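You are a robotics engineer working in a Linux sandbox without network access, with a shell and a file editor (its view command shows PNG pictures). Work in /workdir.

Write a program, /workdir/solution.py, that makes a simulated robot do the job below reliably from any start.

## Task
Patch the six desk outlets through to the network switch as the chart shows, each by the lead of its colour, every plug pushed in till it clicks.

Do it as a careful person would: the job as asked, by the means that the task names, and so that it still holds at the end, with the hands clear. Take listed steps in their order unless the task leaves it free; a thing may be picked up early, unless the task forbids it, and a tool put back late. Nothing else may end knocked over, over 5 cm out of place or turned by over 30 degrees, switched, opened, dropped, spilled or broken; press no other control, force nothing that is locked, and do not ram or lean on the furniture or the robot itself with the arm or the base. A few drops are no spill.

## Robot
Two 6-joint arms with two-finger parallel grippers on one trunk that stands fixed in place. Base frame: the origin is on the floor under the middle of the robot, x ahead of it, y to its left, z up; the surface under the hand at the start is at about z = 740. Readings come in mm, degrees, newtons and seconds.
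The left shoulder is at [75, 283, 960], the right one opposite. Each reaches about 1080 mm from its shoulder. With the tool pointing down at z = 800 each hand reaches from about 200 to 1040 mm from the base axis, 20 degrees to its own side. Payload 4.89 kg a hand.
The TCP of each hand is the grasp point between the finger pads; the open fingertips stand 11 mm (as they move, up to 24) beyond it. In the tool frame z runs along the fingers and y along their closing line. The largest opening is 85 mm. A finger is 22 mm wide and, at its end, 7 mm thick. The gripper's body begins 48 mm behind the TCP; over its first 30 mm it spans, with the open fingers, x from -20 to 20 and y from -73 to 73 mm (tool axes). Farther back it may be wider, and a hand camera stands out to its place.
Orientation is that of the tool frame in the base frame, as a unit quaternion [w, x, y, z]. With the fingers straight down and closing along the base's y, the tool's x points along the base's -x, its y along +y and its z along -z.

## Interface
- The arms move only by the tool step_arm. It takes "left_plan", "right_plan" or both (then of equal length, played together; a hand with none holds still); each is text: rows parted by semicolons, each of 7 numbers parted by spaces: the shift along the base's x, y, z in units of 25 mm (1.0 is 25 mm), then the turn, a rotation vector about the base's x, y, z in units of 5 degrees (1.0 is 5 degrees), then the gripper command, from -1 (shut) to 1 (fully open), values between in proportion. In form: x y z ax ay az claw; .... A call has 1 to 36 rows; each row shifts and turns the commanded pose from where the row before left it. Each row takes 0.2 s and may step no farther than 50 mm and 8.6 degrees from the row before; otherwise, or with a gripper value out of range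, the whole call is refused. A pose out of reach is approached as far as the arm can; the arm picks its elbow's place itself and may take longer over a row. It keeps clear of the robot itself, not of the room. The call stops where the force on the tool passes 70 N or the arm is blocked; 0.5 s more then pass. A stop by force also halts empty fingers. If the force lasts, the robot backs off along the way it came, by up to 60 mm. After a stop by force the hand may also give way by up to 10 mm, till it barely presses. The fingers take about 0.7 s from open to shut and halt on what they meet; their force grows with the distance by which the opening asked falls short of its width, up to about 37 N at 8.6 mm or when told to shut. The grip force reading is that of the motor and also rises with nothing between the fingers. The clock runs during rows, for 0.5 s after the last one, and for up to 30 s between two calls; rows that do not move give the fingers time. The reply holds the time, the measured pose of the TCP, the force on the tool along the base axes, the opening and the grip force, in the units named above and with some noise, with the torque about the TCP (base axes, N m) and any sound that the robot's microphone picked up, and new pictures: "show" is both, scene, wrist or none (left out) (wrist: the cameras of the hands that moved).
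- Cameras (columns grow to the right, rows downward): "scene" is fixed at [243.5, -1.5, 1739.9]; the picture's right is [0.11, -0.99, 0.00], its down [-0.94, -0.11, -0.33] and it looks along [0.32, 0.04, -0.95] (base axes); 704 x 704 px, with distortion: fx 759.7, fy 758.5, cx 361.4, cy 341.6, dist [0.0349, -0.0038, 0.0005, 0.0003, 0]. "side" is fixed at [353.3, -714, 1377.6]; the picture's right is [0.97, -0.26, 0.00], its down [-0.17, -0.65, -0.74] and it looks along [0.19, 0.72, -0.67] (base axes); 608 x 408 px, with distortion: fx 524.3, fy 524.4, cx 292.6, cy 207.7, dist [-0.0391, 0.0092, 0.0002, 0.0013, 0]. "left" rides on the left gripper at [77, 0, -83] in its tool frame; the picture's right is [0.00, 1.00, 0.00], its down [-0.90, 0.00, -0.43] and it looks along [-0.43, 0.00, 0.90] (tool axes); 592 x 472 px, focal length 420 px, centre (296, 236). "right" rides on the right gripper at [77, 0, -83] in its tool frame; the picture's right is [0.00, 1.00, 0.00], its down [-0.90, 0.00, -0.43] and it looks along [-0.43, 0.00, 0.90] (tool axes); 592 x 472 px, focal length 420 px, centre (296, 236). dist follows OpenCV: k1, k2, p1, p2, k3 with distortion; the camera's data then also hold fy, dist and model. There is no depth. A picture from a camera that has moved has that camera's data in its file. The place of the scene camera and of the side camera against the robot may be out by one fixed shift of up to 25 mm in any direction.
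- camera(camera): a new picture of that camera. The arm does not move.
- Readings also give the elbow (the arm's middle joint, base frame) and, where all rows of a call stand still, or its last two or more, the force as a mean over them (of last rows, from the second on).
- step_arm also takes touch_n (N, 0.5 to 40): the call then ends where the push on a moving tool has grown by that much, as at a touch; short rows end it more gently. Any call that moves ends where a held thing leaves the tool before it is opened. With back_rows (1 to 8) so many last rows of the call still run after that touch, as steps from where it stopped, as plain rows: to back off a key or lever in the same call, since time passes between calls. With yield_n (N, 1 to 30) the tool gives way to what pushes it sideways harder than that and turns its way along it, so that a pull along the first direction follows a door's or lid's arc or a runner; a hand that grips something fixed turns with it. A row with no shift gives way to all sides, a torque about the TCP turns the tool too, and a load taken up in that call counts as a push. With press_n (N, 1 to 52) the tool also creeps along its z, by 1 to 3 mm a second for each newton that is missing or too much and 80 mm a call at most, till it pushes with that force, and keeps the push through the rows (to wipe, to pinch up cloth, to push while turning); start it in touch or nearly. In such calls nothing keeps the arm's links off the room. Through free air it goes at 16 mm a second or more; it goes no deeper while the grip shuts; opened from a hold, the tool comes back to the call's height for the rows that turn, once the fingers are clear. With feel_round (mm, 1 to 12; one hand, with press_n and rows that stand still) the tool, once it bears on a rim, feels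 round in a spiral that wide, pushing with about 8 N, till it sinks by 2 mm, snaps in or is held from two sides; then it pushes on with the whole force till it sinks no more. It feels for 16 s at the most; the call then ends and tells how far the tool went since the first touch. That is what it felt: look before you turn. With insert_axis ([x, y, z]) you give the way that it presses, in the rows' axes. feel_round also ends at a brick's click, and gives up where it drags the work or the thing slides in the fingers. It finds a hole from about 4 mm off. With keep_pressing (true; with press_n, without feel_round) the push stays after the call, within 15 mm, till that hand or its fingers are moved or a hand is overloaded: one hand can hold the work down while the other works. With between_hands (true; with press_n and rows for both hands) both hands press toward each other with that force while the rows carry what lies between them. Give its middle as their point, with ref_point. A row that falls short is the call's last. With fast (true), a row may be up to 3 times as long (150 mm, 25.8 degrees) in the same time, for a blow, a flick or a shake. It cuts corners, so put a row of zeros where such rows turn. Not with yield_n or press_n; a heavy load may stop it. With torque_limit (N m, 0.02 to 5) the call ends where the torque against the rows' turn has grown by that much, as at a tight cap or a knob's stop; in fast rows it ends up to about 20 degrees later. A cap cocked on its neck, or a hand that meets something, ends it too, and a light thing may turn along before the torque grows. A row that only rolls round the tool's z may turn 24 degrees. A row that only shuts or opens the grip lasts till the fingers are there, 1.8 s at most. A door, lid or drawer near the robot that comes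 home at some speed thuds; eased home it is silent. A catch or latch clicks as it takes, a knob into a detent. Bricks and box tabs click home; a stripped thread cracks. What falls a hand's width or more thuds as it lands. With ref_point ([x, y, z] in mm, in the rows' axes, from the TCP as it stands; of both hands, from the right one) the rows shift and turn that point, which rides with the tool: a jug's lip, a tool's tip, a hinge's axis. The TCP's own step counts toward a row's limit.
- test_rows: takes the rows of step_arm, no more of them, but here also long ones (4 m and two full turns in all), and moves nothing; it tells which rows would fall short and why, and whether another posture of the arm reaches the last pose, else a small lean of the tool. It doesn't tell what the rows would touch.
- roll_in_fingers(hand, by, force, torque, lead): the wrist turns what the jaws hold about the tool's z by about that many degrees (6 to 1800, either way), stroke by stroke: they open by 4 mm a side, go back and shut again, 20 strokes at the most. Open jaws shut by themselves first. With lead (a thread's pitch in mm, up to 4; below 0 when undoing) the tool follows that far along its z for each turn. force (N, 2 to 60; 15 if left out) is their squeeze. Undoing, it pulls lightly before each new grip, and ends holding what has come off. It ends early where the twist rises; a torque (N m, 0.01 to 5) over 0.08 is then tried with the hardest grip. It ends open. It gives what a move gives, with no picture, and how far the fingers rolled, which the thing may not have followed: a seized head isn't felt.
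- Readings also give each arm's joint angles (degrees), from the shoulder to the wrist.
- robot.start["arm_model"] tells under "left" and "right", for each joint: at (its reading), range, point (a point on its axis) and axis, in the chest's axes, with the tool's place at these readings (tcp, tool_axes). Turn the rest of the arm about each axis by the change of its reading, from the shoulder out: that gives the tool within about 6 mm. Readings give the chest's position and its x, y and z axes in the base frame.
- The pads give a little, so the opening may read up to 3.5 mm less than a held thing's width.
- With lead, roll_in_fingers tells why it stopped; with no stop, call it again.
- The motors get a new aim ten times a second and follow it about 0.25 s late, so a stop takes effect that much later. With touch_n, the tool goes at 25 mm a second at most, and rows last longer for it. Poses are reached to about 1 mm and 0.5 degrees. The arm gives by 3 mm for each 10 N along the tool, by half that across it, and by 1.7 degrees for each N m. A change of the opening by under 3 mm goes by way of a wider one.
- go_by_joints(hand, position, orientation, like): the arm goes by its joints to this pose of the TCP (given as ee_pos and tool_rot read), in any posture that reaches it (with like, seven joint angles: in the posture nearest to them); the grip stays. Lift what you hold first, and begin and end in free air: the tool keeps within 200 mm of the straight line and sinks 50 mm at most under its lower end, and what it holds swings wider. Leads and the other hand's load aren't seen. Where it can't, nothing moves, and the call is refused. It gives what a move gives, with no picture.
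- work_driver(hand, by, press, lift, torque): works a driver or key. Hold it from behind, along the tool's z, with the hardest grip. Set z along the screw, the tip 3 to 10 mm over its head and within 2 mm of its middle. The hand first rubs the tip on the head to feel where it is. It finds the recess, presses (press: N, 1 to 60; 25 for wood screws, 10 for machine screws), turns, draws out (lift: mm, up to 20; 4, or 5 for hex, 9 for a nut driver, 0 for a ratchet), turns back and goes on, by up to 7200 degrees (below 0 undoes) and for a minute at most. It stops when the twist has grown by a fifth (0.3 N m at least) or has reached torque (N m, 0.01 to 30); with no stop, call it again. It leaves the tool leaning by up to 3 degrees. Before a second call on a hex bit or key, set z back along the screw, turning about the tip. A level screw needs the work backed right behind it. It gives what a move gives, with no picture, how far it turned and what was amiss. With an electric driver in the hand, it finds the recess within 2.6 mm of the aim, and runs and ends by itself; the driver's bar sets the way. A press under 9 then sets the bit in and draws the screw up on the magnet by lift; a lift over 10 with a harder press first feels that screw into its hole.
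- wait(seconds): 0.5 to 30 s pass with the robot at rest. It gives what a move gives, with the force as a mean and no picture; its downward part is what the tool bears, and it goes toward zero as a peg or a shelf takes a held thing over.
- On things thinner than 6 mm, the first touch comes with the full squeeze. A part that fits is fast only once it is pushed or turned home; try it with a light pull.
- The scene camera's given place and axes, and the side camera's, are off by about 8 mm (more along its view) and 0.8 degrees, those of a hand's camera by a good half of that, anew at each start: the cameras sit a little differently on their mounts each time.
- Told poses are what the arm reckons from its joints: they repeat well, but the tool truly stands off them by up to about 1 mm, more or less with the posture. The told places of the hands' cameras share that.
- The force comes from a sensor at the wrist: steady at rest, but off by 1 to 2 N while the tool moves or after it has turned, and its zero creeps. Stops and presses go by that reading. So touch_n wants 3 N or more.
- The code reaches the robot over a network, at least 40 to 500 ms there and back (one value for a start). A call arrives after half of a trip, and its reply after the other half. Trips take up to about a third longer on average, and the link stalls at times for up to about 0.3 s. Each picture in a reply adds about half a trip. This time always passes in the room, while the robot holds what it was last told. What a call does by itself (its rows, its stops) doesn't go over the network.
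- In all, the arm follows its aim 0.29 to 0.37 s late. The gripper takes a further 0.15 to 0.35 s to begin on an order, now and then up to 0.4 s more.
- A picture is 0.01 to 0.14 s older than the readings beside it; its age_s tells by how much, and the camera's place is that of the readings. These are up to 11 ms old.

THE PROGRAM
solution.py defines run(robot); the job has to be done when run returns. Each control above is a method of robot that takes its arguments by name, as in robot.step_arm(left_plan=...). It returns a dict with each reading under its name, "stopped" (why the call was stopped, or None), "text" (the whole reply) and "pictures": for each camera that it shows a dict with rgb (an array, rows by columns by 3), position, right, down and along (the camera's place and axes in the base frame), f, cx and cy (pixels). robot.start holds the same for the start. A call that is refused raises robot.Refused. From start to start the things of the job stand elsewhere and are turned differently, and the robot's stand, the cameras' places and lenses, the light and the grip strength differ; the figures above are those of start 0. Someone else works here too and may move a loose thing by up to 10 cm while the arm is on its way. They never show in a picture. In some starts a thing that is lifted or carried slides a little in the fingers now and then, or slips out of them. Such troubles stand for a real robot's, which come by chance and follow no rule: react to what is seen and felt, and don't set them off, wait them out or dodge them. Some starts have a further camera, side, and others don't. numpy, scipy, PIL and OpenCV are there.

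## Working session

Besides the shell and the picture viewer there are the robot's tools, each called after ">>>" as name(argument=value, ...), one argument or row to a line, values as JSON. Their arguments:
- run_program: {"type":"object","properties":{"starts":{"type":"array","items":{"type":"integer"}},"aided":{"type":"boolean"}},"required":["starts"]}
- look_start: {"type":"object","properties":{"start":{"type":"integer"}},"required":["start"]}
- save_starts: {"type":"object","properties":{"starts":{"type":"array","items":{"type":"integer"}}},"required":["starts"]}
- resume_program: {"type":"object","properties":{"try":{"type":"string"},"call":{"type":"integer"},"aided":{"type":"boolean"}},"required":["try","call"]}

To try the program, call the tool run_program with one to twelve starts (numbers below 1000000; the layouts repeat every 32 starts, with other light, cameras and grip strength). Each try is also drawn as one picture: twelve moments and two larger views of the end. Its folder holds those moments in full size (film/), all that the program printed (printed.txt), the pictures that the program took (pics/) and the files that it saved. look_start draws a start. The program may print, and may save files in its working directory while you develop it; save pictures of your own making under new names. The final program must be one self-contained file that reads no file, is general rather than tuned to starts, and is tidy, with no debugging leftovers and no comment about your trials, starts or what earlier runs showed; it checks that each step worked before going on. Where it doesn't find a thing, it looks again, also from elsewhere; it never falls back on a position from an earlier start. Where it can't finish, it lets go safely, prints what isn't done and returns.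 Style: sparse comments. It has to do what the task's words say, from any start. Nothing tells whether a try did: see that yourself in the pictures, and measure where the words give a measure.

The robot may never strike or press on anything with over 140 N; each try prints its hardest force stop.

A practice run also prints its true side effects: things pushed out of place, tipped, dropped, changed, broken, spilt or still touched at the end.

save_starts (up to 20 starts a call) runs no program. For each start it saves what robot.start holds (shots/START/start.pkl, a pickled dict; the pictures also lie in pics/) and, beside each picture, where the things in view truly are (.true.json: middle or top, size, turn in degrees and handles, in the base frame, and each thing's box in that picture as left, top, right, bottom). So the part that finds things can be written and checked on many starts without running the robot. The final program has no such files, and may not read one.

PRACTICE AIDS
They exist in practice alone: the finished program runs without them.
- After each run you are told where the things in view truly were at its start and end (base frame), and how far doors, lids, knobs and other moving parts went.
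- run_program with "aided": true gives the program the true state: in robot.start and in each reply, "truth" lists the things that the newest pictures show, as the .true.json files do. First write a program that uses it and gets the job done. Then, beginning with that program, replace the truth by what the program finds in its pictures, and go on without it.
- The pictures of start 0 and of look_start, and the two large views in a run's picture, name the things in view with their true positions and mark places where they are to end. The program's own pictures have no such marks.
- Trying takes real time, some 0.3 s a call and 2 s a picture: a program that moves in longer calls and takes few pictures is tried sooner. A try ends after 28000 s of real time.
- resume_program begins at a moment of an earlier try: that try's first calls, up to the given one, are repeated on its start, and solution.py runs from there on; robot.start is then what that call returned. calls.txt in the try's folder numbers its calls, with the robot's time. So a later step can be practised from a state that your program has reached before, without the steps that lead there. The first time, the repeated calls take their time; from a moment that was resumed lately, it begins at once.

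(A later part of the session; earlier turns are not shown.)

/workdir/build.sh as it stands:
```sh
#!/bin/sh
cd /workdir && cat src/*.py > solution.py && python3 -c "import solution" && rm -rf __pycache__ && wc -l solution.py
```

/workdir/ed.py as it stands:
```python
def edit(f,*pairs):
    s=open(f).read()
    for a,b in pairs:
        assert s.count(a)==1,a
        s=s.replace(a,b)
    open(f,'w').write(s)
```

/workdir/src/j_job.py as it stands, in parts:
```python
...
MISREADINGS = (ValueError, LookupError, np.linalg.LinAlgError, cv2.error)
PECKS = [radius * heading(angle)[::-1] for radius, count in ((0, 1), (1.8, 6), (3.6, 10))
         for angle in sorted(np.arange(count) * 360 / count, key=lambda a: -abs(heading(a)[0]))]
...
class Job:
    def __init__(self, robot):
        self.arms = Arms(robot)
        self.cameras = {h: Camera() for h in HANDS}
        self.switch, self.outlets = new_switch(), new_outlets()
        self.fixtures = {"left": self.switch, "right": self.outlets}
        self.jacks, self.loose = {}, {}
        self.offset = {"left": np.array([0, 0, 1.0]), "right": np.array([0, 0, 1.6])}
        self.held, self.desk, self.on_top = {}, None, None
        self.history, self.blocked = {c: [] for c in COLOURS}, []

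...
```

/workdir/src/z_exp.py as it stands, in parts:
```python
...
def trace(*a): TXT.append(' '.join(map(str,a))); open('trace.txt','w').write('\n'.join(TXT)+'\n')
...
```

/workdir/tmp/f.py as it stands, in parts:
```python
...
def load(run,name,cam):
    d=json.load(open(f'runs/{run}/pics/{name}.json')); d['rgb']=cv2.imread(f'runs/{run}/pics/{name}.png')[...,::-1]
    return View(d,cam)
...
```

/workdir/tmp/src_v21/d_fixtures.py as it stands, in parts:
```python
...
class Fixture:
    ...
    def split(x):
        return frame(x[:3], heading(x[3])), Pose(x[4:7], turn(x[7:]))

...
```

>>> run_program(
  starts=[37,55,81,90],
)

```text
start 37: the program ran to its end; ended at 2610 s after 1664 calls; force stops 0; side effects: none; picture: runs/036_start37/film.png
truly, at the start (base frame, mm): patch lead middle [724.0, -74.0, 744.0]; patch plug middle [758.0, 189.0, 745.0], turned 173.0 degrees; patch plug middle [674.0, -333.0, 746.0], turned -21.0 degrees; patch lead middle [521.0, -148.0, 743.0]; patch plug middle [523.0, 117.0, 745.0], turned 180.0 degrees; patch plug middle [521.0, -413.0, 745.0], turned 0.0 degrees; patch lead middle [792.0, -72.0, 743.0]; patch plug middle [823.0, 190.0, 745.0], turned -180.0 degrees; patch plug middle [739.0, -330.0, 745.0], turned -9.0 degrees; patch lead middle [775.0, -199.0, 744.0]; patch plug middle [775.0, 66.0, 745.0], turned 178.0 degrees; patch plug middle [782.0, -464.0, 745.0], turned 0.0 degrees; patch lead middle [702.0, -172.0, 743.0]; patch plug middle [711.0, 93.0, 745.0], turned 178.0 degrees; patch plug middle [693.0, -436.0, 745.0], turned -4.0 degrees; patch lead middle [624.0, -199.0, 743.0]
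truly, at the end (base frame, mm): patch lead middle [741.0, -59.0, 789.0]; patch plug middle [797.0, 65.0, 787.0], turned 86.0 degrees; patch plug middle [835.0, -197.0, 787.0], turned -90.0 degrees; patch lead middle [701.0, -73.0, 757.0]; patch plug middle [797.0, 116.0, 788.0], turned 90.0 degrees; patch plug middle [738.0, -323.0, 746.0], turned 5.0 degrees; patch lead middle [584.0, -92.0, 752.0]; patch plug middle [506.0, -295.0, 745.0], turned -9.0 degrees; patch plug middle [797.0, -14.0, 787.0], turned 90.0 degrees; patch lead middle [755.0, -131.0, 800.0]; patch plug middle [834.0, -302.0, 787.0], turned -90.0 degrees; patch plug middle [797.0, 38.0, 787.0], turned 90.0 degrees; patch lead middle [560.0, -136.0, 745.0]; patch plug middle [576.0, -401.0, 745.0], turned 3.0 degrees; patch plug middle [549.0, 129.0, 746.0], turned -180.0 degrees; patch lead middle [623.0, -199.0, 743.0]
The red plug sits badly in the right hand, and is to be taken anew.
The red plug did not go into its outlet, and is to be taken anew.
The red plug sits badly in the right hand, and is to be taken anew.
The red plug did not go into its outlet, and is to be taken anew.
The lead slipped out of the right hand.
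The yellow plug did not go into its outlet, and is to be taken anew.
The green plug sits badly in the right hand, and is to be taken anew.
The green plug did not go into its outlet, and is to be taken anew.
The green plug sits badly in the right hand, and is to be taken anew.
The green plug did not go into its outlet, and is to be taken anew.
The green plug sits badly in the right hand, and is to be taken anew.
The green plug did not go into its outlet, and is to be taken anew.
The green plug sits badly in the right hand, and is to be taken anew.
The green plug did not go into its outlet, and is to be taken anew.
The green plug sits badly in the right hand, and is to be taken anew.
The green plug did not go into its outlet, and is to be taken anew.
The green plug sits badly in the right hand, and is to be taken anew.
The green plug did not go into its outlet, and is to be taken anew.
The green plug sits badly in the right hand, and is to be taken anew.
The green plug did not go into its outlet, and is to be taken anew.
The green plug sits badly in the right hand, and is to be taken anew.
The green plug did not go into its outlet, and is to be taken anew.
The blue plug sits badly in the right hand, and is to be taken anew.
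The blue plug did not go into its outlet, and is to be taken anew.
The blue plug sits badly in the right hand, and is to be taken anew.
The blue plug did not go into its outlet, and is to be taken anew.
END t=2610 {'snap': 6, 'pop': 0} {'orange': {'right', 'left'}, 'yellow': {'right'}, 'green': {'right'}, 'purple': {'right', 'left'}}

start 55: the program ran to its end; ended at 2746 s after 1814 calls; force stops 0; side effects: none; picture: runs/036_start55/film.png
truly, at the start (base frame, mm): patch lead middle [783.0, -138.0, 745.0]; patch plug middle [895.0, -135.0, 748.0], turned 5.0 degrees; patch plug middle [717.0, -358.0, 747.0], turned -7.0 degrees; patch lead middle [552.0, 20.0, 743.0]; patch plug middle [551.0, 285.0, 745.0], turned -180.0 degrees; patch plug middle [553.0, -245.0, 745.0], turned 0.0 degrees; patch lead middle [768.0, -3.0, 743.0]; patch plug middle [777.0, 261.0, 745.0], turned 179.0 degrees; patch plug middle [760.0, -268.0, 745.0], turned -2.0 degrees; patch lead middle [658.0, -23.0, 743.0]; patch plug middle [670.0, 241.0, 745.0], turned 177.0 degrees; patch plug middle [646.0, -288.0, 745.0], turned -3.0 degrees; patch lead middle [714.0, 27.0, 743.0]; patch plug middle [718.0, 292.0, 745.0], turned -179.0 degrees; patch plug middle [678.0, -234.0, 745.0], turned -14.0 degrees; patch lead middle [521.0, -98.0, 743.0]
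truly, at the end (base frame, mm): patch lead middle [731.0, 40.0, 792.0]; patch plug middle [834.0, -97.0, 787.0], turned -91.0 degrees; patch plug middle [797.0, 165.0, 787.0], turned 87.0 degrees; patch lead middle [572.0, 224.0, 756.0]; patch plug middle [434.0, 73.0, 747.0], turned -25.0 degrees; patch plug middle [797.0, 216.0, 787.0], turned 90.0 degrees; patch lead middle [573.0, 44.0, 753.0]; patch plug middle [466.0, -140.0, 745.0], turned -15.0 degrees; patch plug middle [797.0, 86.0, 787.0], turned 90.0 degrees; patch lead middle [606.0, 62.0, 755.0]; patch plug middle [602.0, -138.0, 745.0], turned 22.0 degrees; patch plug middle [797.0, 138.0, 787.0], turned 90.0 degrees; patch lead middle [714.0, 27.0, 743.0]; patch plug middle [718.0, 292.0, 745.0], turned -179.0 degrees; patch plug middle [678.0, -234.0, 745.0], turned -14.0 degrees; patch lead middle [520.0, -98.0, 743.0]
The yellow plug sits badly in the right hand, and is to be taken anew.
The yellow plug did not go into its outlet, and is to be taken anew.
The yellow plug sits badly in the right hand, and is to be taken anew.
The yellow plug did not go into its outlet, and is to be taken anew.
The yellow plug sits badly in the right hand, and is to be taken anew.
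The yellow plug did not go into its outlet, and is to be taken anew.
The yellow plug sits badly in the right hand, and is to be taken anew.
The yellow plug did not go into its outlet, and is to be taken anew.
The yellow plug sits badly in the right hand, and is to be taken anew.
The yellow plug did not go into its outlet, and is to be taken anew.
The yellow plug sits badly in the right hand, and is to be taken anew.
The yellow plug did not go into its outlet, and is to be taken anew.
The yellow plug sits badly in the right hand, and is to be taken anew.
The yellow plug did not go into its outlet, and is to be taken anew.
The yellow plug sits badly in the right hand, and is to be taken anew.
The yellow plug did not go into its outlet, and is to be taken anew.
The green plug sits badly in the right hand, and is to be taken anew.
The green plug did not go into its outlet, and is to be taken anew.
The lead slipped out of the right hand.
The green plug sits badly in the right hand, and is to be taken anew.
The green plug did not go into its outlet, and is to be taken anew.
The green plug sits badly in the right hand, and is to be taken anew.
The green plug did not go into its outlet, and is to be taken anew.
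The green plug sits badly in the right hand, and is to be taken anew.
The green plug did not go into its outlet, and is to be taken anew.
The green plug sits badly in the right hand, and is to be taken anew.
The green plug did not go into its outlet, and is to be taken anew.
The green plug sits badly in the right hand, and is to be taken anew.
The green plug did not go into its outlet, and is to be taken anew.
The green plug sits badly in the right hand, and is to be taken anew.
The green plug did not go into its outlet, and is to be taken anew.
The blue plug sits badly in the right hand, and is to be taken anew.
The blue plug did not go into its outlet, and is to be taken anew.
END t=2746 {'snap': 5, 'pop': 0} {'orange': {'left', 'right'}, 'yellow': {'right'}, 'green': {'right'}, 'blue': {'right'}, 'purple': {'left', 'right'}}

start 81: the program ran to its end; ended at 2710 s after 1889 calls; force stops 0; side effects: none; picture: runs/036_start81/film.png
truly, at the start (base frame, mm): patch lead middle [631.0, -38.0, 743.0]; patch plug middle [631.0, 227.0, 745.0], turned -180.0 degrees; patch plug middle [631.0, -303.0, 745.0], turned 0.0 degrees; patch lead middle [485.0, -72.0, 743.0]; patch plug middle [491.0, 194.0, 745.0], turned 179.0 degrees; patch plug middle [481.0, -336.0, 745.0], turned -1.0 degrees; patch lead middle [728.0, -28.0, 743.0]; patch plug middle [740.0, 237.0, 745.0], turned 178.0 degrees; patch plug middle [716.0, -293.0, 745.0], turned -3.0 degrees; patch lead middle [588.0, -93.0, 743.0]; patch plug middle [598.0, 172.0, 745.0], turned 178.0 degrees; patch plug middle [578.0, -358.0, 745.0], turned -1.0 degrees; patch lead middle [689.0, -99.0, 743.0]; patch plug middle [732.0, 162.0, 750.0], turned 172.0 degrees; patch plug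 middle [642.0, -360.0, 745.0], turned -10.0 degrees; patch lead middle [513.0, 1.0, 744.0]
truly, at the end (base frame, mm): patch lead middle [703.0, 40.0, 792.0]; patch plug middle [747.0, 165.0, 787.0], turned 87.0 degrees; patch plug middle [785.0, -97.0, 787.0], turned -90.0 degrees; patch lead middle [707.0, 43.0, 799.0]; patch plug middle [784.0, -132.0, 787.0], turned -91.0 degrees; patch plug middle [747.0, 216.0, 787.0], turned 91.0 degrees; patch lead middle [687.0, -40.0, 787.0]; patch plug middle [784.0, -167.0, 787.0], turned -90.0 degrees; patch plug middle [747.0, 85.0, 787.0], turned 93.0 degrees; patch lead middle [674.0, -29.0, 766.0]; patch plug middle [805.0, -216.0, 783.0], turned 46.0 degrees; patch plug middle [747.0, 138.0, 787.0], turned 88.0 degrees; patch lead middle [671.0, -95.0, 763.0]; patch plug middle [823.0, -244.0, 779.0], turned 42.0 degrees; patch plug middle [747.0, 34.0, 787.0], turned 90.0 degrees; patch lead middle [534.0, 35.0, 754.0]
The red plug sits badly in the right hand, and is to be taken anew.
The red plug did not go into its outlet, and is to be taken anew.
The red plug sits badly in the right hand, and is to be taken anew.
The red plug did not go into its outlet, and is to be taken anew.
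The red plug sits badly in the right hand, and is to be taken anew.
The red plug did not go into its outlet, and is to be taken anew.
The green plug sits badly in the right hand, and is to be taken anew.
The green plug did not go into its outlet, and is to be taken anew.
The green plug sits badly in the right hand, and is to be taken anew.
The green plug did not go into its outlet, and is to be taken anew.
The green plug sits badly in the right hand, and is to be taken anew.
The green plug did not go into its outlet, and is to be taken anew.
The green plug sits badly in the right hand, and is to be taken anew.
The green plug did not go into its outlet, and is to be taken anew.
The green plug sits badly in the right hand, and is to be taken anew.
The green plug did not go into its outlet, and is to be taken anew.
The lead slipped out of the right hand.
The blue plug did not go into its outlet, and is to be taken anew.
The lead slipped out of the right hand.
The orange plug did not go into its outlet, and is to be taken anew.
The purple plug sits badly in the right hand, and is to be taken anew.
The purple plug did not go into its outlet, and is to be taken anew.
END t=2710 {'snap': 9, 'pop': 0} {'orange': {'right'}, 'blue': {'right'}, 'purple': {'right'}}

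start 90: the program ran to its end; ended at 2661 s after 1947 calls; force stops 0; side effects: none; picture: runs/036_start90/film.png
truly, at the start (base frame, mm): patch lead middle [582.0, -140.0, 743.0]; patch plug middle [622.0, 122.0, 745.0], turned 171.0 degrees; patch plug middle [539.0, -400.0, 745.0], turned -3.0 degrees; patch lead middle [520.0, -111.0, 743.0]; patch plug middle [534.0, 153.0, 745.0], turned 176.0 degrees; patch plug middle [503.0, -375.0, 745.0], turned -3.0 degrees; patch lead middle [736.0, -106.0, 744.0]; patch plug middle [719.0, 156.0, 745.0], turned -167.0 degrees; patch plug middle [727.0, -370.0, 745.0], turned -1.0 degrees; patch lead middle [614.0, -81.0, 745.0]; patch plug middle [596.0, 181.0, 746.0], turned -173.0 degrees; patch plug middle [611.0, -345.0, 745.0], turned 2.0 degrees; patch lead middle [751.0, -17.0, 747.0]; patch plug middle [758.0, 247.0, 745.0], turned -177.0 degrees; patch plug middle [760.0, -277.0, 777.0], turned 10.0 degrees; patch lead middle [560.0, -144.0, 746.0]
truly, at the end (base frame, mm): patch lead middle [702.0, -8.0, 791.0]; patch plug middle [785.0, -147.0, 787.0], turned -91.0 degrees; patch plug middle [747.0, 115.0, 787.0], turned 87.0 degrees; patch lead middle [710.0, -7.0, 800.0]; patch plug middle [784.0, -182.0, 787.0], turned -90.0 degrees; patch plug middle [747.0, 166.0, 787.0], turned 90.0 degrees; patch lead middle [698.0, -91.0, 790.0]; patch plug middle [784.0, -218.0, 787.0], turned -93.0 degrees; patch plug middle [747.0, 36.0, 786.0], turned 91.0 degrees; patch lead middle [705.0, -77.0, 801.0]; patch plug middle [747.0, 88.0, 787.0], turned 89.0 degrees; patch plug middle [784.0, -252.0, 787.0], turned -90.0 degrees; patch lead middle [504.0, -91.0, 756.0];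 patch plug middle [260.0, -165.0, 746.0], turned -107.0 degrees; patch plug middle [747.0, -16.0, 787.0], turned 90.0 degrees; patch lead middle [411.0, -98.0, 744.0]
The lead slipped out of the left hand.
The red plug did not go into its outlet, and is to be taken anew.
The red plug sits badly in the right hand, and is to be taken anew.
The red plug did not go into its outlet, and is to be taken anew.
The yellow plug sits badly in the right hand, and is to be taken anew.
The yellow plug did not go into its outlet, and is to be taken anew.
The orange plug sits badly in the right hand, and is to be taken anew.
The orange plug did not go into its outlet, and is to be taken anew.
The orange plug sits badly in the right hand, and is to be taken anew.
The orange plug did not go into its outlet, and is to be taken anew.
The orange plug sits badly in the right hand, and is to be taken anew.
The orange plug did not go into its outlet, and is to be taken anew.
The orange plug sits badly in the right hand, and is to be taken anew.
The orange plug did not go into its outlet, and is to be taken anew.
The orange plug sits badly in the right hand, and is to be taken anew.
The orange plug did not go into its outlet, and is to be taken anew.
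The orange plug sits badly in the right hand, and is to be taken anew.
The orange plug did not go into its outlet, and is to be taken anew.
The orange plug sits badly in the right hand, and is to be taken anew.
The orange plug did not go into its outlet, and is to be taken anew.
The orange plug sits badly in the right hand, and is to be taken anew.
The orange plug did not go into its outlet, and is to be taken anew.
The purple plug sits badly in the left hand, and is to be taken anew.
The purple plug did not go into the switch, and is to be taken anew.
END t=2661 {'snap': 9, 'pop': 0} {'orange': {'right'}, 'purple': {'left', 'right'}}
```

```bash
cd /workdir && sed -i 's/^PROBE=True/PROBE=False/; s/^LIMIT=2600/LIMIT=1600/' src/z_exp.py && ./build.sh && cat > tmp/pr.py <<'E'
import glob,re,numpy as np
for hand in ('left','right'):
  for ax in 'zy':
    print('==',hand,ax)
    n=0
    for d in sorted(glob.glob('runs/036_start*')):
        k=0
        for l in open(d+'/trace.txt'):
            if l.startswith('  probe %s %s'%(hand,ax)):
                v=np.array([[float(x) for x in m] for m in re.findall(r'(\S+?)>(\S+?):(\S+?)\[(\S+?)\]\((\S+?)\)',l)])
                k+=1
                if k==1 and n==0: print('      ',' '.join('%5.1f'%x for x in v[:,0]))
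                n+=1
                if k<=(4 if ax=='z' else 2): print(d[-2:],'   ',' '.join('%5.1f'%x for x in v[:,1]),' | ',' '.join('%2.0f'%x for x in v[:,2]))
E
python3 tmp/pr.py
```

```text
1402 solution.py
== left z
        -3.0  -2.2  -1.4  -0.6   0.2   1.0   1.8   2.6   3.4   4.2
37      -7.1  -7.2  -7.1  -7.2  -5.5  -5.7  -5.7  -5.5  -7.3  -7.5  |  14 13 14 12  9  8 10 10 15 16
37      -7.1  -7.4  -7.6  -7.6  -7.7  -6.2  -6.1  -5.9  -5.9  -5.4  |  15 14 14 13 16  8  7 10  9  8
37      -7.6  -7.7  -7.8  -5.8  -5.4  -6.2  -5.7  -7.7  -7.6  -7.7  |  16 16 16 10 11 11 12 15 17 17
37      -7.5  -7.6  -7.4  -7.8  -5.8  -5.8  -5.9  -6.0  -7.6  -7.7  |  15 14 15 15 10  9 10  9 17 18
55      -7.1  -7.4  -7.1  -7.6  -5.6  -6.2  -6.2  -7.9  -7.6  -7.3  |  16 14 15 15 10  9  9  9 16 16
55      -7.1  -7.3  -7.4  -7.6  -5.7  -6.1  -5.6  -5.6  -5.0  -7.5  |  16 14 15 16 12  9 10 10 10 17
55      -7.1  -7.3  -7.8  -8.0  -5.4  -6.4  -6.2  -6.0  -5.4  -7.4  |  15 15 16 15 11 10 10 10  9 15
55      -7.5  -7.4  -7.3  -7.7  -5.6  -6.0  -5.9  -5.7  -5.8  -5.5  |  17 16 15 14 10 10 10 11 11 11
81      -6.5  -6.4  -6.5  -6.5  -5.1  -5.2  -5.1  -4.9  -6.6  -6.7  |  13 13 12 12  7  7  6  8 13 14
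81      -6.6  -6.6  -6.5  -4.9  -5.5  -5.2  -5.0  -5.2  -6.7  -6.9  |  13 13 13  9  8  7  8  8 15 15
81      -6.2  -6.3  -6.0  -6.3  -4.7  -4.9  -5.2  -5.0  -6.5  -6.5  |  12 12 11 12  7  7  6  5 14 14
81      -6.7  -6.8  -6.8  -5.2  -5.2  -5.6  -5.2  -7.0  -6.8  -6.9  |  14 14 13  9  8  7  9 14 15 14
90      -7.5  -7.6  -7.3  -7.4  -7.3  -5.8  -5.9  -5.8  -5.9  -6.2  |  15 15 13 13 12 11 10 10 10 10
90      -7.9  -7.6  -7.8  -5.7  -6.3  -6.4  -5.7  -6.0  -6.1  -8.0  |  14 14 14 11  8  8 10  8 10 18
90      -7.7  -7.8  -7.7  -5.6  -5.9  -6.2  -6.1  -8.1  -7.9  -7.9  |  17 15 15 10 10 11 10 16 18 18
90      -8.1  -7.8  -8.0  -8.1  -5.8  -6.3  -6.3  -8.1  -8.0  -8.2  |  17 16 16 15 10 10  9 14 17 18
== left y
        -2.4  -1.6  -0.8   0.8   1.6   2.4
37      -7.2  -7.1  -5.5  -4.8  -5.5  -7.0  |  16 15 10 10 11 15
37      -7.0  -7.0  -7.0  -7.3  -7.4  -7.1  |  16 14 15 15 17 17
55      -7.0  -7.2  -5.3  -5.4  -4.8  -6.7  |  17 15 10 11 10 16
55      -7.1  -7.1  -7.1  -4.4  -4.8  -6.9  |  21 17 17 11 10 18
81      -6.5  -6.5  -4.6  -4.5  -4.8  -6.4  |  15 15 10 10 10 14
81      -6.6  -4.1  -4.7  -4.7  -6.6  -6.8  |  14 10  9  9 15 15
90      -7.6  -7.7  -7.8  -6.9  -7.1  -7.8  |  18 17 15 15 15 18
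90      -7.8  -5.0  -5.1  -5.9  -7.5  -7.6  |  17 11 11 10 17 17
== right z
        -3.0  -2.2  -1.4  -0.6   0.2   1.0   1.8   2.6   3.4   4.2
37      -7.7  -7.7  -7.6  -7.7  -6.8  -6.9  -6.7  -6.4  -6.4  -6.3  |   9  9  9  9  7  7  7  7  8  8
37      -7.2  -7.1  -7.0  -7.5  -6.5  -7.8  -6.3  -6.0  -6.0  -5.5  |   8  9  7  7  5  6  5  4  5  5
37      -6.5  -6.4  -6.5  -6.4  -6.4  -6.5  -6.1  -7.7  -7.8  -8.2  |   8  6  6  6  6  5  6  9  9 10
37      -7.2  -7.0  -7.3  -7.0  -6.2  -6.3  -6.3  -6.1  -5.7  -5.6  |   8  9  9  8  7  7  7  8  6  6
55      -6.8  -6.6  -6.5  -6.4  -6.2  -6.2  -7.9  -8.2  -8.1  -8.5  |   8  8  8  7  7  6  9 10 11 12
55      -7.8  -7.3  -7.6  -7.8  -7.0  -7.0  -6.5  -6.3  -6.5  -6.0  |  10  9  9  8  7  6  6  6  6  7
55      -7.2  -6.9  -7.5  -7.4  -6.7  -6.6  -6.5  -6.2  -5.9  -5.8  |  10  8  8  8  7  6  6  6  6  6
55      -7.4  -7.2  -7.4  -7.6  -6.6  -6.7  -8.1  -6.3  -6.3  -5.8  |   8  8  8  7  6  5  8  6  5  6
81      -7.7  -7.6  -7.6  -7.9  -6.8  -6.8  -6.8  -6.7  -6.4  -6.4  |   8  8  9  9  7  6  6  6  7  6
81      -7.7  -7.8  -7.8  -8.2  -6.9  -6.7  -6.6  -6.6  -6.4  -6.3  |  10 10 10 10  8  7  7  8  8  8
81      -7.3  -7.5  -7.4  -7.6  -6.8  -6.8  -6.6  -6.4  -6.4  -6.1  |   9  8  7  7  7  6  6  6  6  7
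81      -7.0  -7.2  -7.1  -7.1  -8.4  -8.8  -8.7  -8.7  -8.9  -8.9  |   8  8  6  6  9  8 11 11 10 11
90      -6.9  -6.8  -6.9  -7.2  -6.3  -6.0  -6.1  -5.9  -5.8  -5.6  |   7  8  7  7  6  4  6  5  5  6
90      -7.2  -6.4  -6.7  -6.7  -5.9  -5.7  -5.7  -5.4  -5.3  -6.0  |   9  9  8  7  5  5  6  5  5  5
90      -6.0  -5.7  -5.7  -5.8  -5.6  -5.7  -7.3  -7.0  -7.1  -7.4  |   7  7  7  5  6  6  7  7  9 10
90      -7.3  -7.1  -7.3  -7.4  -6.2  -6.3  -6.1  -6.1  -5.9  -6.0  |   8  9  8  8  7  6  7  6  7  6
== right y
        -2.4  -1.6  -0.8   0.8   1.6   2.4
37      -7.7  -7.6  -7.5  -6.9  -7.5  -7.1  |  11 10 11  9 11 11
37      -6.8  -7.1  -6.5  -6.4  -6.6  -6.6  |   9  7  7  6  7  8
55      -7.9  -8.2  -8.4  -7.9  -7.8  -8.0  |  12 12 12 11 11 12
55      -7.2  -7.6  -7.7  -6.7  -6.8  -7.2  |  10 10  9  8  9 10
81      -7.8  -7.8  -7.1  -6.8  -7.6  -7.2  |  10 11  9  8  9 10
81      -8.0  -8.0  -7.6  -7.2  -7.6  -7.4  |  10 11 10 10 10 10
90      -7.1  -7.0  -6.2  -6.2  -6.9  -6.8  |   9  8  7  6  9  8
90      -7.1  -7.2  -7.2  -6.4  -6.1  -6.7  |  10  9 10  9  8 10
```

```bash
cd /workdir && cat > tmp/pr2.py <<'E'
import glob,re,numpy as np,pickle
for d in sorted(glob.glob('runs/036_start*')):
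    L=pickle.load(open(d+'/log.pkl','rb'))
    holds=[next(iter(h[1].items())) for h in L['holds']]; k=0; cur={}
    for l in open(d+'/trace.txt'):
        if l.startswith('  in hand'):
            v=[float(x) for x in re.search(r'\[(.*)\]',l).group(1).split()]
            h,(c,p,R,hp,hR)=holds[k]; k+=1; cur[h]=(c,v,int(l.split()[-1]),hp)
        if l.startswith('  probe right z'):
            v=np.array([[float(x) for x in m] for m in re.findall(r'(\S+?)>(\S+?):(\S+?)\[(\S+?)\]\((\S+?)\)',l)])
            c=cur['right']
            print(d[-2:],c[0][:3],' '.join('%5.1f'%x for x in v[2:9,1]),' |',' '.join('%4.1f'%x for x in c[1][:4]),c[2],np.round(c[3],1))
E
python3 tmp/pr2.py
```

```text
37 red  -7.6  -7.7  -6.8  -6.9  -6.7  -6.4  -6.4  |  0.5 -0.4  0.5 -3.7 23 [-22.1   0.   21.1]
37 red  -7.0  -7.5  -6.5  -7.8  -6.3  -6.0  -6.0  |  0.1 -0.3  0.4 -5.7 14 [-22.6   0.   21.6]
37 red  -6.5  -6.4  -6.4  -6.5  -6.1  -7.7  -7.8  | -0.3 -0.1  0.5 -5.5 16 [-22.1   0.   21.3]
37 yel  -7.3  -7.0  -6.2  -6.3  -6.3  -6.1  -5.7  |  0.3  0.0  0.4 -5.6 16 [-23.1   0.   21.7]
37 gre  -6.7  -7.1  -6.1  -6.3  -7.9  -5.4  -5.8  |  0.0 -0.1  0.1 -3.3 25 [-22.    0.   21.3]
37 gre  -6.9  -7.0  -6.3  -6.2  -6.0  -5.7  -5.6  |  0.0 -0.0 -0.1 -4.2 39 [-22.6   0.   22. ]
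37 gre  -6.6  -6.7  -6.3  -6.4  -5.9  -5.6  -5.4  |  0.1 -0.4 -0.1 -5.6 18 [-22.7   0.   21.7]
37 gre  -7.0  -7.4  -6.2  -6.2  -6.1  -5.9  -5.7  | -0.1 -0.4 -0.1 -5.7 20 [-22.5   0.   21. ]
37 gre  -6.9  -7.1  -5.9  -6.3  -6.2  -5.8  -5.9  |  0.1 -0.4 -0.1 -4.5 14 [-22.5   0.   21.7]
37 gre  -7.2  -7.5  -6.5  -6.4  -6.1  -6.2  -5.8  |  0.6 -0.3 -0.0 -5.5 16 [-23.1   0.   21.1]
37 gre  -6.8  -6.9  -6.2  -6.2  -5.8  -5.7  -5.6  | -0.1 -0.3  0.2 -4.4 19 [-22.8   0.   21.6]
37 gre  -7.2  -7.5  -6.5  -6.1  -6.2  -6.0  -5.7  |  0.2 -0.6 -0.3 -5.9 15 [-22.7   0.   21. ]
37 blu  -7.5  -7.4  -6.5  -6.6  -6.4  -6.0  -6.0  |  0.2 -0.2 -0.4 -5.7 23 [-22.3   0.   21.1]
37 blu  -7.2  -7.4  -6.2  -6.2  -6.0  -6.0  -5.8  | -0.0 -0.3 -0.4 -3.8 16 [-22.    0.   21.3]
37 blu  -6.5  -6.3  -6.4  -6.3  -7.8  -8.1  -8.1  | -0.0 -0.2 -0.1 -5.8 17 [-22.2   0.   21.1]
55 red  -6.5  -6.4  -6.2  -6.2  -7.9  -8.2  -8.1  |  0.2 -0.0  0.5 -2.8 25 [-22.9   0.   21.3]
55 yel  -7.6  -7.8  -7.0  -7.0  -6.5  -6.3  -6.5  |  0.3  0.1  0.4 -2.6 23 [-22.5   0.   21.1]
55 yel  -7.5  -7.4  -6.7  -6.6  -6.5  -6.2  -5.9  |  0.1  0.1  0.6 -2.2 22 [-22.9   0.   21.5]
55 yel  -7.4  -7.6  -6.6  -6.7  -8.1  -6.3  -6.3  |  0.1  0.1  0.1 -5.0 24 [-23.1   0.   21.6]
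55 yel  -7.4  -7.4  -6.3  -6.6  -6.1  -6.4  -5.9  | -0.3  0.1  0.4 -3.4 24 [-22.4   0.   20.9]
55 yel  -7.3  -7.6  -6.4  -6.8  -6.5  -6.0  -6.0  |  0.1  0.4  0.4 -2.8 18 [-22.9   0.   21.1]
55 yel  -7.2  -7.8  -6.6  -6.3  -6.5  -6.3  -6.1  | -0.4  0.2  0.7 -5.3 18 [-22.2   0.   22.2]
55 yel  -7.2  -7.5  -6.5  -6.4  -6.5  -6.2  -6.0  | -0.3  0.1  0.7 -4.9 26 [-22.9   0.   21.7]
55 yel  -7.0  -7.1  -6.2  -6.1  -6.0  -5.8  -5.8  | -0.5  0.5  0.4 -5.1 24 [-22.2   0.   21.4]
55 gre  -7.7  -7.8  -6.6  -6.5  -6.5  -6.1  -6.1  |  0.6 -0.1 -0.2 -6.6 38 [-23.    0.   20.7]
55 gre  -7.2  -7.9  -6.4  -6.2  -6.2  -6.0  -6.0  |  0.1  0.1 -0.6 -5.3 31 [-22.7   0.   20.9]
55 gre  -7.7  -7.9  -6.8  -6.4  -6.5  -6.2  -6.1  |  0.6  0.0 -0.5 -5.1 28 [-22.6   0.   20.7]
55 gre  -7.7  -8.0  -6.9  -6.8  -6.6  -6.5  -6.4  |  0.2  0.2 -0.6 -4.3 42 [-22.4   0.   21.3]
55 gre  -7.3  -7.7  -6.3  -6.3  -6.1  -6.0  -5.9  |  0.1  0.1 -0.3 -6.4 29 [-22.2   0.   21.7]
55 gre  -7.4  -7.6  -6.5  -6.6  -6.0  -6.2  -5.7  |  0.5  0.2 -0.6 -5.0 36 [-22.3   0.   21.3]
55 gre  -7.5  -8.0  -7.2  -6.9  -6.8  -6.4  -6.1  |  0.4  0.0 -0.3 -4.9 23 [-21.8   0.   21.9]
55 blu  -7.5  -7.7  -7.2  -7.0  -6.6  -6.5  -6.2  |  0.9  0.4 -0.4 -5.7 19 [-22.7   0.   21.2]
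81 red  -7.6  -7.9  -6.8  -6.8  -6.8  -6.7  -6.4  |  0.3 -0.1  0.6 -3.1 23 [-22.6   0.   21.9]
81 red  -7.8  -8.2  -6.9  -6.7  -6.6  -6.6  -6.4  |  0.3 -0.1  0.5 -3.6 22 [-22.    0.   21.9]
81 red  -7.4  -7.6  -6.8  -6.8  -6.6  -6.4  -6.4  |  0.0 -0.2  0.5 -4.5 17 [-22.5   0.   21.3]
81 red  -7.1  -7.1  -8.4  -8.8  -8.7  -8.7  -8.9  |  0.6  0.0  0.4 -5.1 17 [-22.3   0.   21.2]
81 yel  -6.4  -6.7  -6.7  -6.4  -8.4  -8.5  -8.7  |  0.0 -0.1  0.6 -4.1 22 [-23.    0.   21.2]
81 gre  -7.3  -7.8  -6.8  -6.8  -6.7  -6.1  -6.1  |  0.1 -0.1  0.1 -5.2 32 [-22.2   0.   21.7]
81 gre  -7.6  -7.5  -6.5  -6.7  -6.5  -6.2  -6.1  |  0.5 -0.1 -0.3 -2.5 50 [-22.8   0.   20.6]
81 gre  -7.7  -8.1  -6.8  -6.9  -6.5  -6.5  -6.2  |  0.2 -0.2 -0.6 -4.0 50 [-22.7   0.   21.2]
81 gre  -7.0  -7.7  -6.5  -6.6  -6.3  -5.9  -5.8  | -0.1 -0.3 -0.8 -4.2 43 [-22.4   0.   21.2]
81 gre  -7.5  -8.1  -7.1  -7.2  -6.8  -6.2  -6.2  |  0.4  0.1 -0.3 -4.2 37 [-22.8   0.   21.1]
81 gre  -8.2  -6.8  -6.7  -6.9  -6.7  -8.5  -8.4  |  0.1  0.1 -0.4 -2.3 33 [-21.8   0.   21.3]
81 blu  -8.0  -8.4  -6.9  -6.9  -7.1  -6.8  -6.5  |  0.9 -0.1 -0.3 -5.4 21 [-22.7   0.   21.5]
81 ora  -7.8  -7.9  -7.0  -6.7  -6.6  -6.6  -6.4  |  0.3 -0.1  0.5 -4.7 15 [-23.3   0.   21.6]
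81 pur  -7.6  -7.7  -6.5  -6.6  -6.5  -6.4  -6.1  |  0.3 -0.2 -0.1 -4.2 33 [-22.6   0.   21.3]
90 red  -6.9  -7.2  -6.3  -6.0  -6.1  -5.9  -5.8  | -0.1  0.2  0.5 -2.8 29 [-22.8   0.   21. ]
90 red  -6.7  -6.7  -5.9  -5.7  -5.7  -5.4  -5.3  | -0.5  0.6  0.7 -4.5 21 [-22.7   0.   21.3]
90 red  -5.7  -5.8  -5.6  -5.7  -7.3  -7.0  -7.1  | -0.6  0.1  0.7 -6.1 19 [-22.5   0.   21.2]
90 yel  -7.3  -7.4  -6.2  -6.3  -6.1  -6.1  -5.9  |  0.0  0.3  0.7 -2.2 22 [-22.2   0.   21.1]
90 yel  -7.5  -6.0  -5.9  -6.2  -5.9  -7.6  -8.1  |  0.1  0.6  0.4 -4.5 31 [-22.6   0.   21.1]
90 gre  -7.0  -6.9  -6.8  -7.4  -6.3  -7.4  -7.5  |  0.2  0.4 -0.4 -3.9 32 [-22.8   0.   21.4]
90 blu  -6.5  -6.1  -6.3  -6.1  -7.8  -7.6  -7.9  |  0.5  0.2 -0.2 -5.1 43 [-22.7   0.   21.2]
90 ora  -7.1  -7.1  -6.1  -6.2  -5.8  -5.7  -5.6  | -0.0  0.2  0.9 -1.1 23 [-22.8   0.   21.7]
90 ora  -7.4  -7.4  -6.4  -6.4  -6.2  -5.9  -5.9  |  0.2  0.5  0.7 -1.4 19 [-22.2   0.   21.2]
90 ora  -7.0  -6.9  -6.5  -6.1  -7.6  -5.7  -5.7  |  0.3  0.1  0.5 -1.1 21 [-22.1   0.   20.9]
90 ora  -6.8  -6.9  -6.1  -6.0  -5.7  -5.8  -5.7  | -0.0  0.2  0.5 -2.9 20 [-22.6   0.   21.3]
90 ora  -7.1  -7.5  -6.5  -6.3  -6.1  -6.0  -5.7  |  0.3  0.1  0.7 -2.3 22 [-21.9   0.   20.7]
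90 ora  -6.8  -7.1  -5.9  -6.2  -5.9  -5.7  -5.6  |  0.2  0.3  1.0 -1.6 25 [-23.    0.   21.8]
90 ora  -7.4  -7.5  -6.6  -6.4  -6.3  -6.1  -5.9  |  0.5  0.3  0.4 -2.3 24 [-22.8   0.   21.1]
90 ora  -6.7  -6.8  -6.1  -6.3  -5.5  -5.7  -5.5  |  0.3  0.3  0.7 -1.5 23 [-22.2   0.   20.9]
```

```bash
cd /workdir && python3 - <<'E'
from ed import edit
edit('src/j_job.py',
('{"left": np.array([0, 0, 1.0]), "right": np.array([0, 0, 1.6])}','{"left": np.array([0, 0, 1.3]), "right": np.array([0, 0, 0.9])}'),
('((0, 1), (1.8, 6), (3.6, 10))','((0, 1), (1.2, 6), (2.7, 10))'),
)
E
./build.sh; grep -v probe runs/036_start81/trace.txt | awk '/blue/ && !s {s=1} s' | cut -c1-170 | sed -n 8,100p
```

```text
1402 solution.py
--- call 1312
t=1846 blue ['left', 'right']   
  fit blue [423.8 212.  745.   87.5   0.9   1.8] [13, 103, 67, 97]
  fit blue [ 437.8 -315.1  745.4  -61.8    1.6    0.9] [14, 86, 75, 106]
  at [-0.1  0.   0.2] [0.4 0.4 0. ]
  shut [(13.6, 28.7), (13.6, 28.8)]
  in hand [ 0.9 -0.1 -0.3 -5.4 -0.9] 21
  in hand [-0.5  0.5 -0.7  0.4 -0.3] 30
  push left -5.6:6(2,-2) -5.1:10(1,-1) -3.8:14(1,1) -1.1:13(1,-0) click
  seated blue left [0.4 0.  0.6] [-20.   6.   3.]
  push right -6.8:4(0,1) -6.5:8(0,0) -5.5:10(0,3) -3.0:11(-0,3) -0.3:9(0,-1) 0.7:12(-1,-0) 1.0:17(1,2) slid
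  push right
  lost right stuck 0.0
--- call 1450
t=2029 blue ['right']   
  fit blue [ 810.9 -218.8  778.4  -37.3   12.7    4.9] [176, 154, 157, 125]
--- call 1458
t=2046 blue ['right']   
  fit blue [ 810.7 -218.4  777.9  -36.8   13.5    5.8] [181, 165, 162, 126]
--- call 1466
t=2062 blue ['right']   
  fit blue [ 810.9 -218.3  777.9  -36.3   13.9    5.4] [186, 157, 162, 128]
--- call 1474
t=2079 blue ['right']   
  fit blue [ 810.9 -218.5  777.9  -36.9   12.9    4.6] [178, 152, 161, 125]
--- call 1482
t=2095 blue ['right']   
  fit blue [ 810.8 -218.4  777.6  -36.7   14.     5.2] [181, 154, 162, 125]
--- call 1490
t=2112 blue ['right']   
  fit blue [ 811.1 -218.4  777.9  -36.7   12.5    5.2] [185, 162, 159, 128]
--- call 1498
t=2129 blue ['right']   
  fit blue [ 810.7 -218.6  777.9  -36.8   13.     4.6] [177, 155, 160, 125]
--- call 1506
t=2146 orange ['left', 'right']   
  fit orange [725.7 170.4 746.2  82.7  -0.7  -2. ] [69, 113, 103, 127]
  fit orange [ 639.8 -365.5  744.5  -99.     1.6    1.6] [15, 115, 74, 113]
  patch grasp left None True
  relay right [ 640. -366.  745.] back 0.0 q 0 z 764.8 27.7 0
  at [-0.   1.   1.6]
  shut [(13.6, 28.9)]
--- call 1528
t=2198 orange ['left', 'right']   
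  fit orange [425.  211.4 745.7  88.5   0.9   1.6] [12, 100, 66, 95]
  fit orange [ 377.  -330.6  745.9  -96.7    0.5   -1.2] [13, 100, 73, 107]
  at [-0.5  0.9  0.2] [-0.3  0.3 -0.2]
  shut [(13.6, 28.8), (13.6, 29.2)]
  in hand [ 0.3 -0.1  0.5 -4.7 -0.3] 15
  in hand [-1.4  0.5  0.5 -0.   0.5] 52
  push left -5.7:5(0,2) -4.9:10(1,2) -3.5:15(1,4) -0.9:13(1,4) click
  seated orange left [ 0.2 -0.1  0.8] [-20.   6.   4.]
  push right -6.8:5(-0,1) -6.5:10(0,2) -6.2:13(-1,4) rim
  push right -7.0:6(0,0) -6.8:10(-0,1) -6.2:13(0,3) -3.3:12(-0,3) 0.0:11(-1,-3) 0.1:16(-1,-2) 0.1:20(1,1) -0.0:24(0,2) jam
  in hand [-2.  -0.1 -0.2 -2.5  0.2] 59
  push right -4.7:-0(0,-0) -4.3:3(-0,-0) -3.3:7(-0,1) -1.6:9(0,1) 0.1:10(-1,-2) 1.1:12(-0,-0) slid
  push right
  lost right stuck 0.0
--- call 1681
t=2397 orange ['right']   
  fit orange [ 828.7 -245.6  774.8  -31.    14.6   -1.6] [152, 93, 88, 86]
--- call 1689
t=2414 orange ['right']   
  fit orange [ 828.9 -245.8  775.1  -31.5   14.5   -6.4] [155, 94, 86, 89]
--- call 1697
t=2431 orange ['right']   o560
  fit orange [ 828.7 -245.8  774.9  -31.5   15.4   -6.2] [152, 94, 86, 87]
--- call 1705
t=2448 orange ['right']   
  fit orange [ 829.  -245.8  775.3  -31.7   14.4   -7.4] [155, 93, 85, 85]
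--- call 1713
t=2464 orange ['right']   
  fit orange [ 828.9 -245.7  775.1  -31.5   14.3   -6.6] [161, 95, 88, 89]
--- call 1721
t=2481 orange ['right']   o558
  fit orange [ 828.8 -245.4  775.   -30.7   15.7   -1.4] [155, 96, 90, 88]
--- call 1729
t=2498 orange ['right']   
  fit orange [ 828.9 -245.8  775.   -31.3   14.5   -6.9] [160, 95, 91, 92]
--- call 1737
t=2514 purple ['left', 'right']   
  fit purple [504.8 269.2 745.3  97.3  -0.3  -1.8] [14, 83, 57, 88]
  fit purple [ 429.3 -247.4  745.8 -124.     0.8    0.2] [12, 81, 60, 88]
  at [ 0.5 -0.5  0. ] [ 0.1 -0.3  0.2]
  shut [(13.6, 28.8), (13.6, 29.2)]
  in hand [ 0.3 -0.2 -0.1 -4.2 -0.8] 33
  in hand [-1.   0.5 -0.4 -4.6 -0.2] 36
  push left -5.2:5(0,4) -4.3:10(1,6) -3.0:13(3,6) -0.0:13(2,5) click
  seated purple left [ 1.  -0.3  1.1] [-20.   8.   7.]
  push right -7.2:5(-1,0) -6.9:9(-0,1) -6.6:13(0,2) rim
  push right -7.4:5(0,1) -7.2:9(0,2) -7.0:13(0,2) rim
  push right -6.5:4(-1,1) -6.2:8(-0,1) -5.9:12(-2,3) -4.8:15(-2,6) -4.3:19(0,9) -0.9:18(-1,12) 1.4:18(-1,14) jam
  in hand [-2.9  0.1 -1.1 -6.3 -1. ] 167
```

```bash
cd /workdir && ls runs/036_start81/pics | grep png | tail -42 | tr '\n' ' '; echo; grep -n "" runs/036_start81/calls.txt | sed -n '1450,1460p' | cut -c1-120
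```

```text
512_right.png 515_left.png 515_right.png 517_left.png 517_right.png 525_left.png 525_right.png 653_left.png 653_right.png 655_left.png 655_right.png 657_left.png 657_right.png 659_right.png 675_left.png 675_right.png 677_left.png 677_right.png 679_left.png 679_right.png 681_left.png 681_right.png 690_left.png 690_right.png 819_right.png 832_left.png 832_right.png 834_left.png 834_right.png 836_left.png 836_right.png 838_right.png 845_right.png 946_right.png 957_left.png 957_right.png 960_left.png 960_right.png 962_left.png 962_right.png 964_right.png 971_right.png 
1450:1450 2022.8 s step_arm
1451:1451 2023.0 s test_rows
1452:1452 2025.6 s step_arm
1453:1453 2025.9 s test_rows
1454:1454 2028.7 s step_arm
1455:1455 2031.5 s test_rows
1456:1456 2035.5 s step_arm
1457:1457 2035.8 s test_rows
1458:1458 2038.0 s step_arm
1459:1459 2038.7 s test_rows
1460:1460 2042.5 s step_arm
```

```bash
cd /workdir && ls runs/036_start81/pics | grep png | grep -E "^(145|146|168|169)" | tr '\n' ' '; python3 - <<'E'
import cv2,numpy as np
ims=[cv2.imread(f'runs/036_start81/pics/{n}_right.png') for n in ('1456','1458','1687','1689')]
ims=[cv2.resize(i[120:350,170:430],None,fx=2.4,fy=2.4,interpolation=cv2.INTER_CUBIC) for i in ims]
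cv2.imwrite('tmp/a.png',np.vstack([np.hstack(ims[:2]),np.hstack(ims[2:])]))
E
```

```text
[ WARN:0@0.011] global loadsave.cpp:275 findDecoder imread_('runs/036_start81/pics/1456_right.png'): can't open/read file: check file path/integrity
[ WARN:0@0.011] global loadsave.cpp:275 findDecoder imread_('runs/036_start81/pics/1458_right.png'): can't open/read file: check file path/integrity
[ WARN:0@0.011] global loadsave.cpp:275 findDecoder imread_('runs/036_start81/pics/1687_right.png'): can't open/read file: check file path/integrity
[ WARN:0@0.011] global loadsave.cpp:275 findDecoder imread_('runs/036_start81/pics/1689_right.png'): can't open/read file: check file path/integrity
Traceback (most recent call last):
  File "<stdin>", line 3, in <module>
TypeError: 'NoneType' object is not subscriptable
```

View /workdir/tmp/a.png

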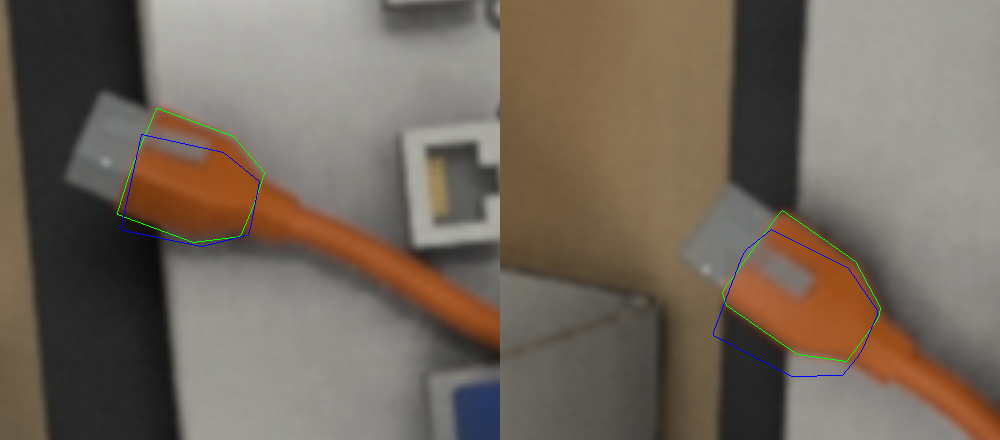

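```bash
cd /workdir && ls runs/036_start81/pics | grep "right.png" | sort -n | tail -62 | sed 's/_right.png//' | tr '\n' ' '
```

```text
1544 1546 1548 1550 1552 1554 1556 1558 1560 1563 1565 1567 1569 1571 1573 1575 1577 1579 1581 1583 1585 1587 1603 1605 1607 1609 1618 1741 1758 1760 1762 1764 1766 1768 1770 1772 1774 1776 1778 1780 1782 1784 1786 1789 1791 1793 1795 1797 1799 1801 1803 1805 1807 1809 1811 1813 1815 1817 1819 1821 1829 1956 
```

```bash
cd /workdir && python3 - <<'E'
import cv2,numpy as np,json,glob
out=[]
for f in sorted(glob.glob('runs/036_start81/pics/*_right.json'),key=lambda s:int(s.split('/')[-1].split('_')[0])):
    n=int(f.split('/')[-1].split('_')[0]); d=json.load(open(f))
    if n>1520 and abs(d['right'][0])>0.8: out.append(n)
print(out)
ims=[cv2.imread(f'runs/036_start81/pics/{n}_right.png') for n in (out[0],out[1],1766,1768)]
ims=[cv2.resize(i[120:350,170:430],None,fx=2,fy=2,interpolation=cv2.INTER_CUBIC) for i in ims]
cv2.imwrite('tmp/a.png',np.vstack([np.hstack(ims[:2]),np.hstack(ims[2:])]))
E
```

```text
[1528, 1530, 1536, 1538, 1544, 1546, 1552, 1554, 1560, 1563, 1569, 1571, 1577, 1579, 1585, 1587, 1607, 1609, 1762, 1764, 1770, 1772, 1778, 1780, 1786, 1789, 1795, 1797, 1803, 1805, 1811, 1813, 1819, 1821]
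```

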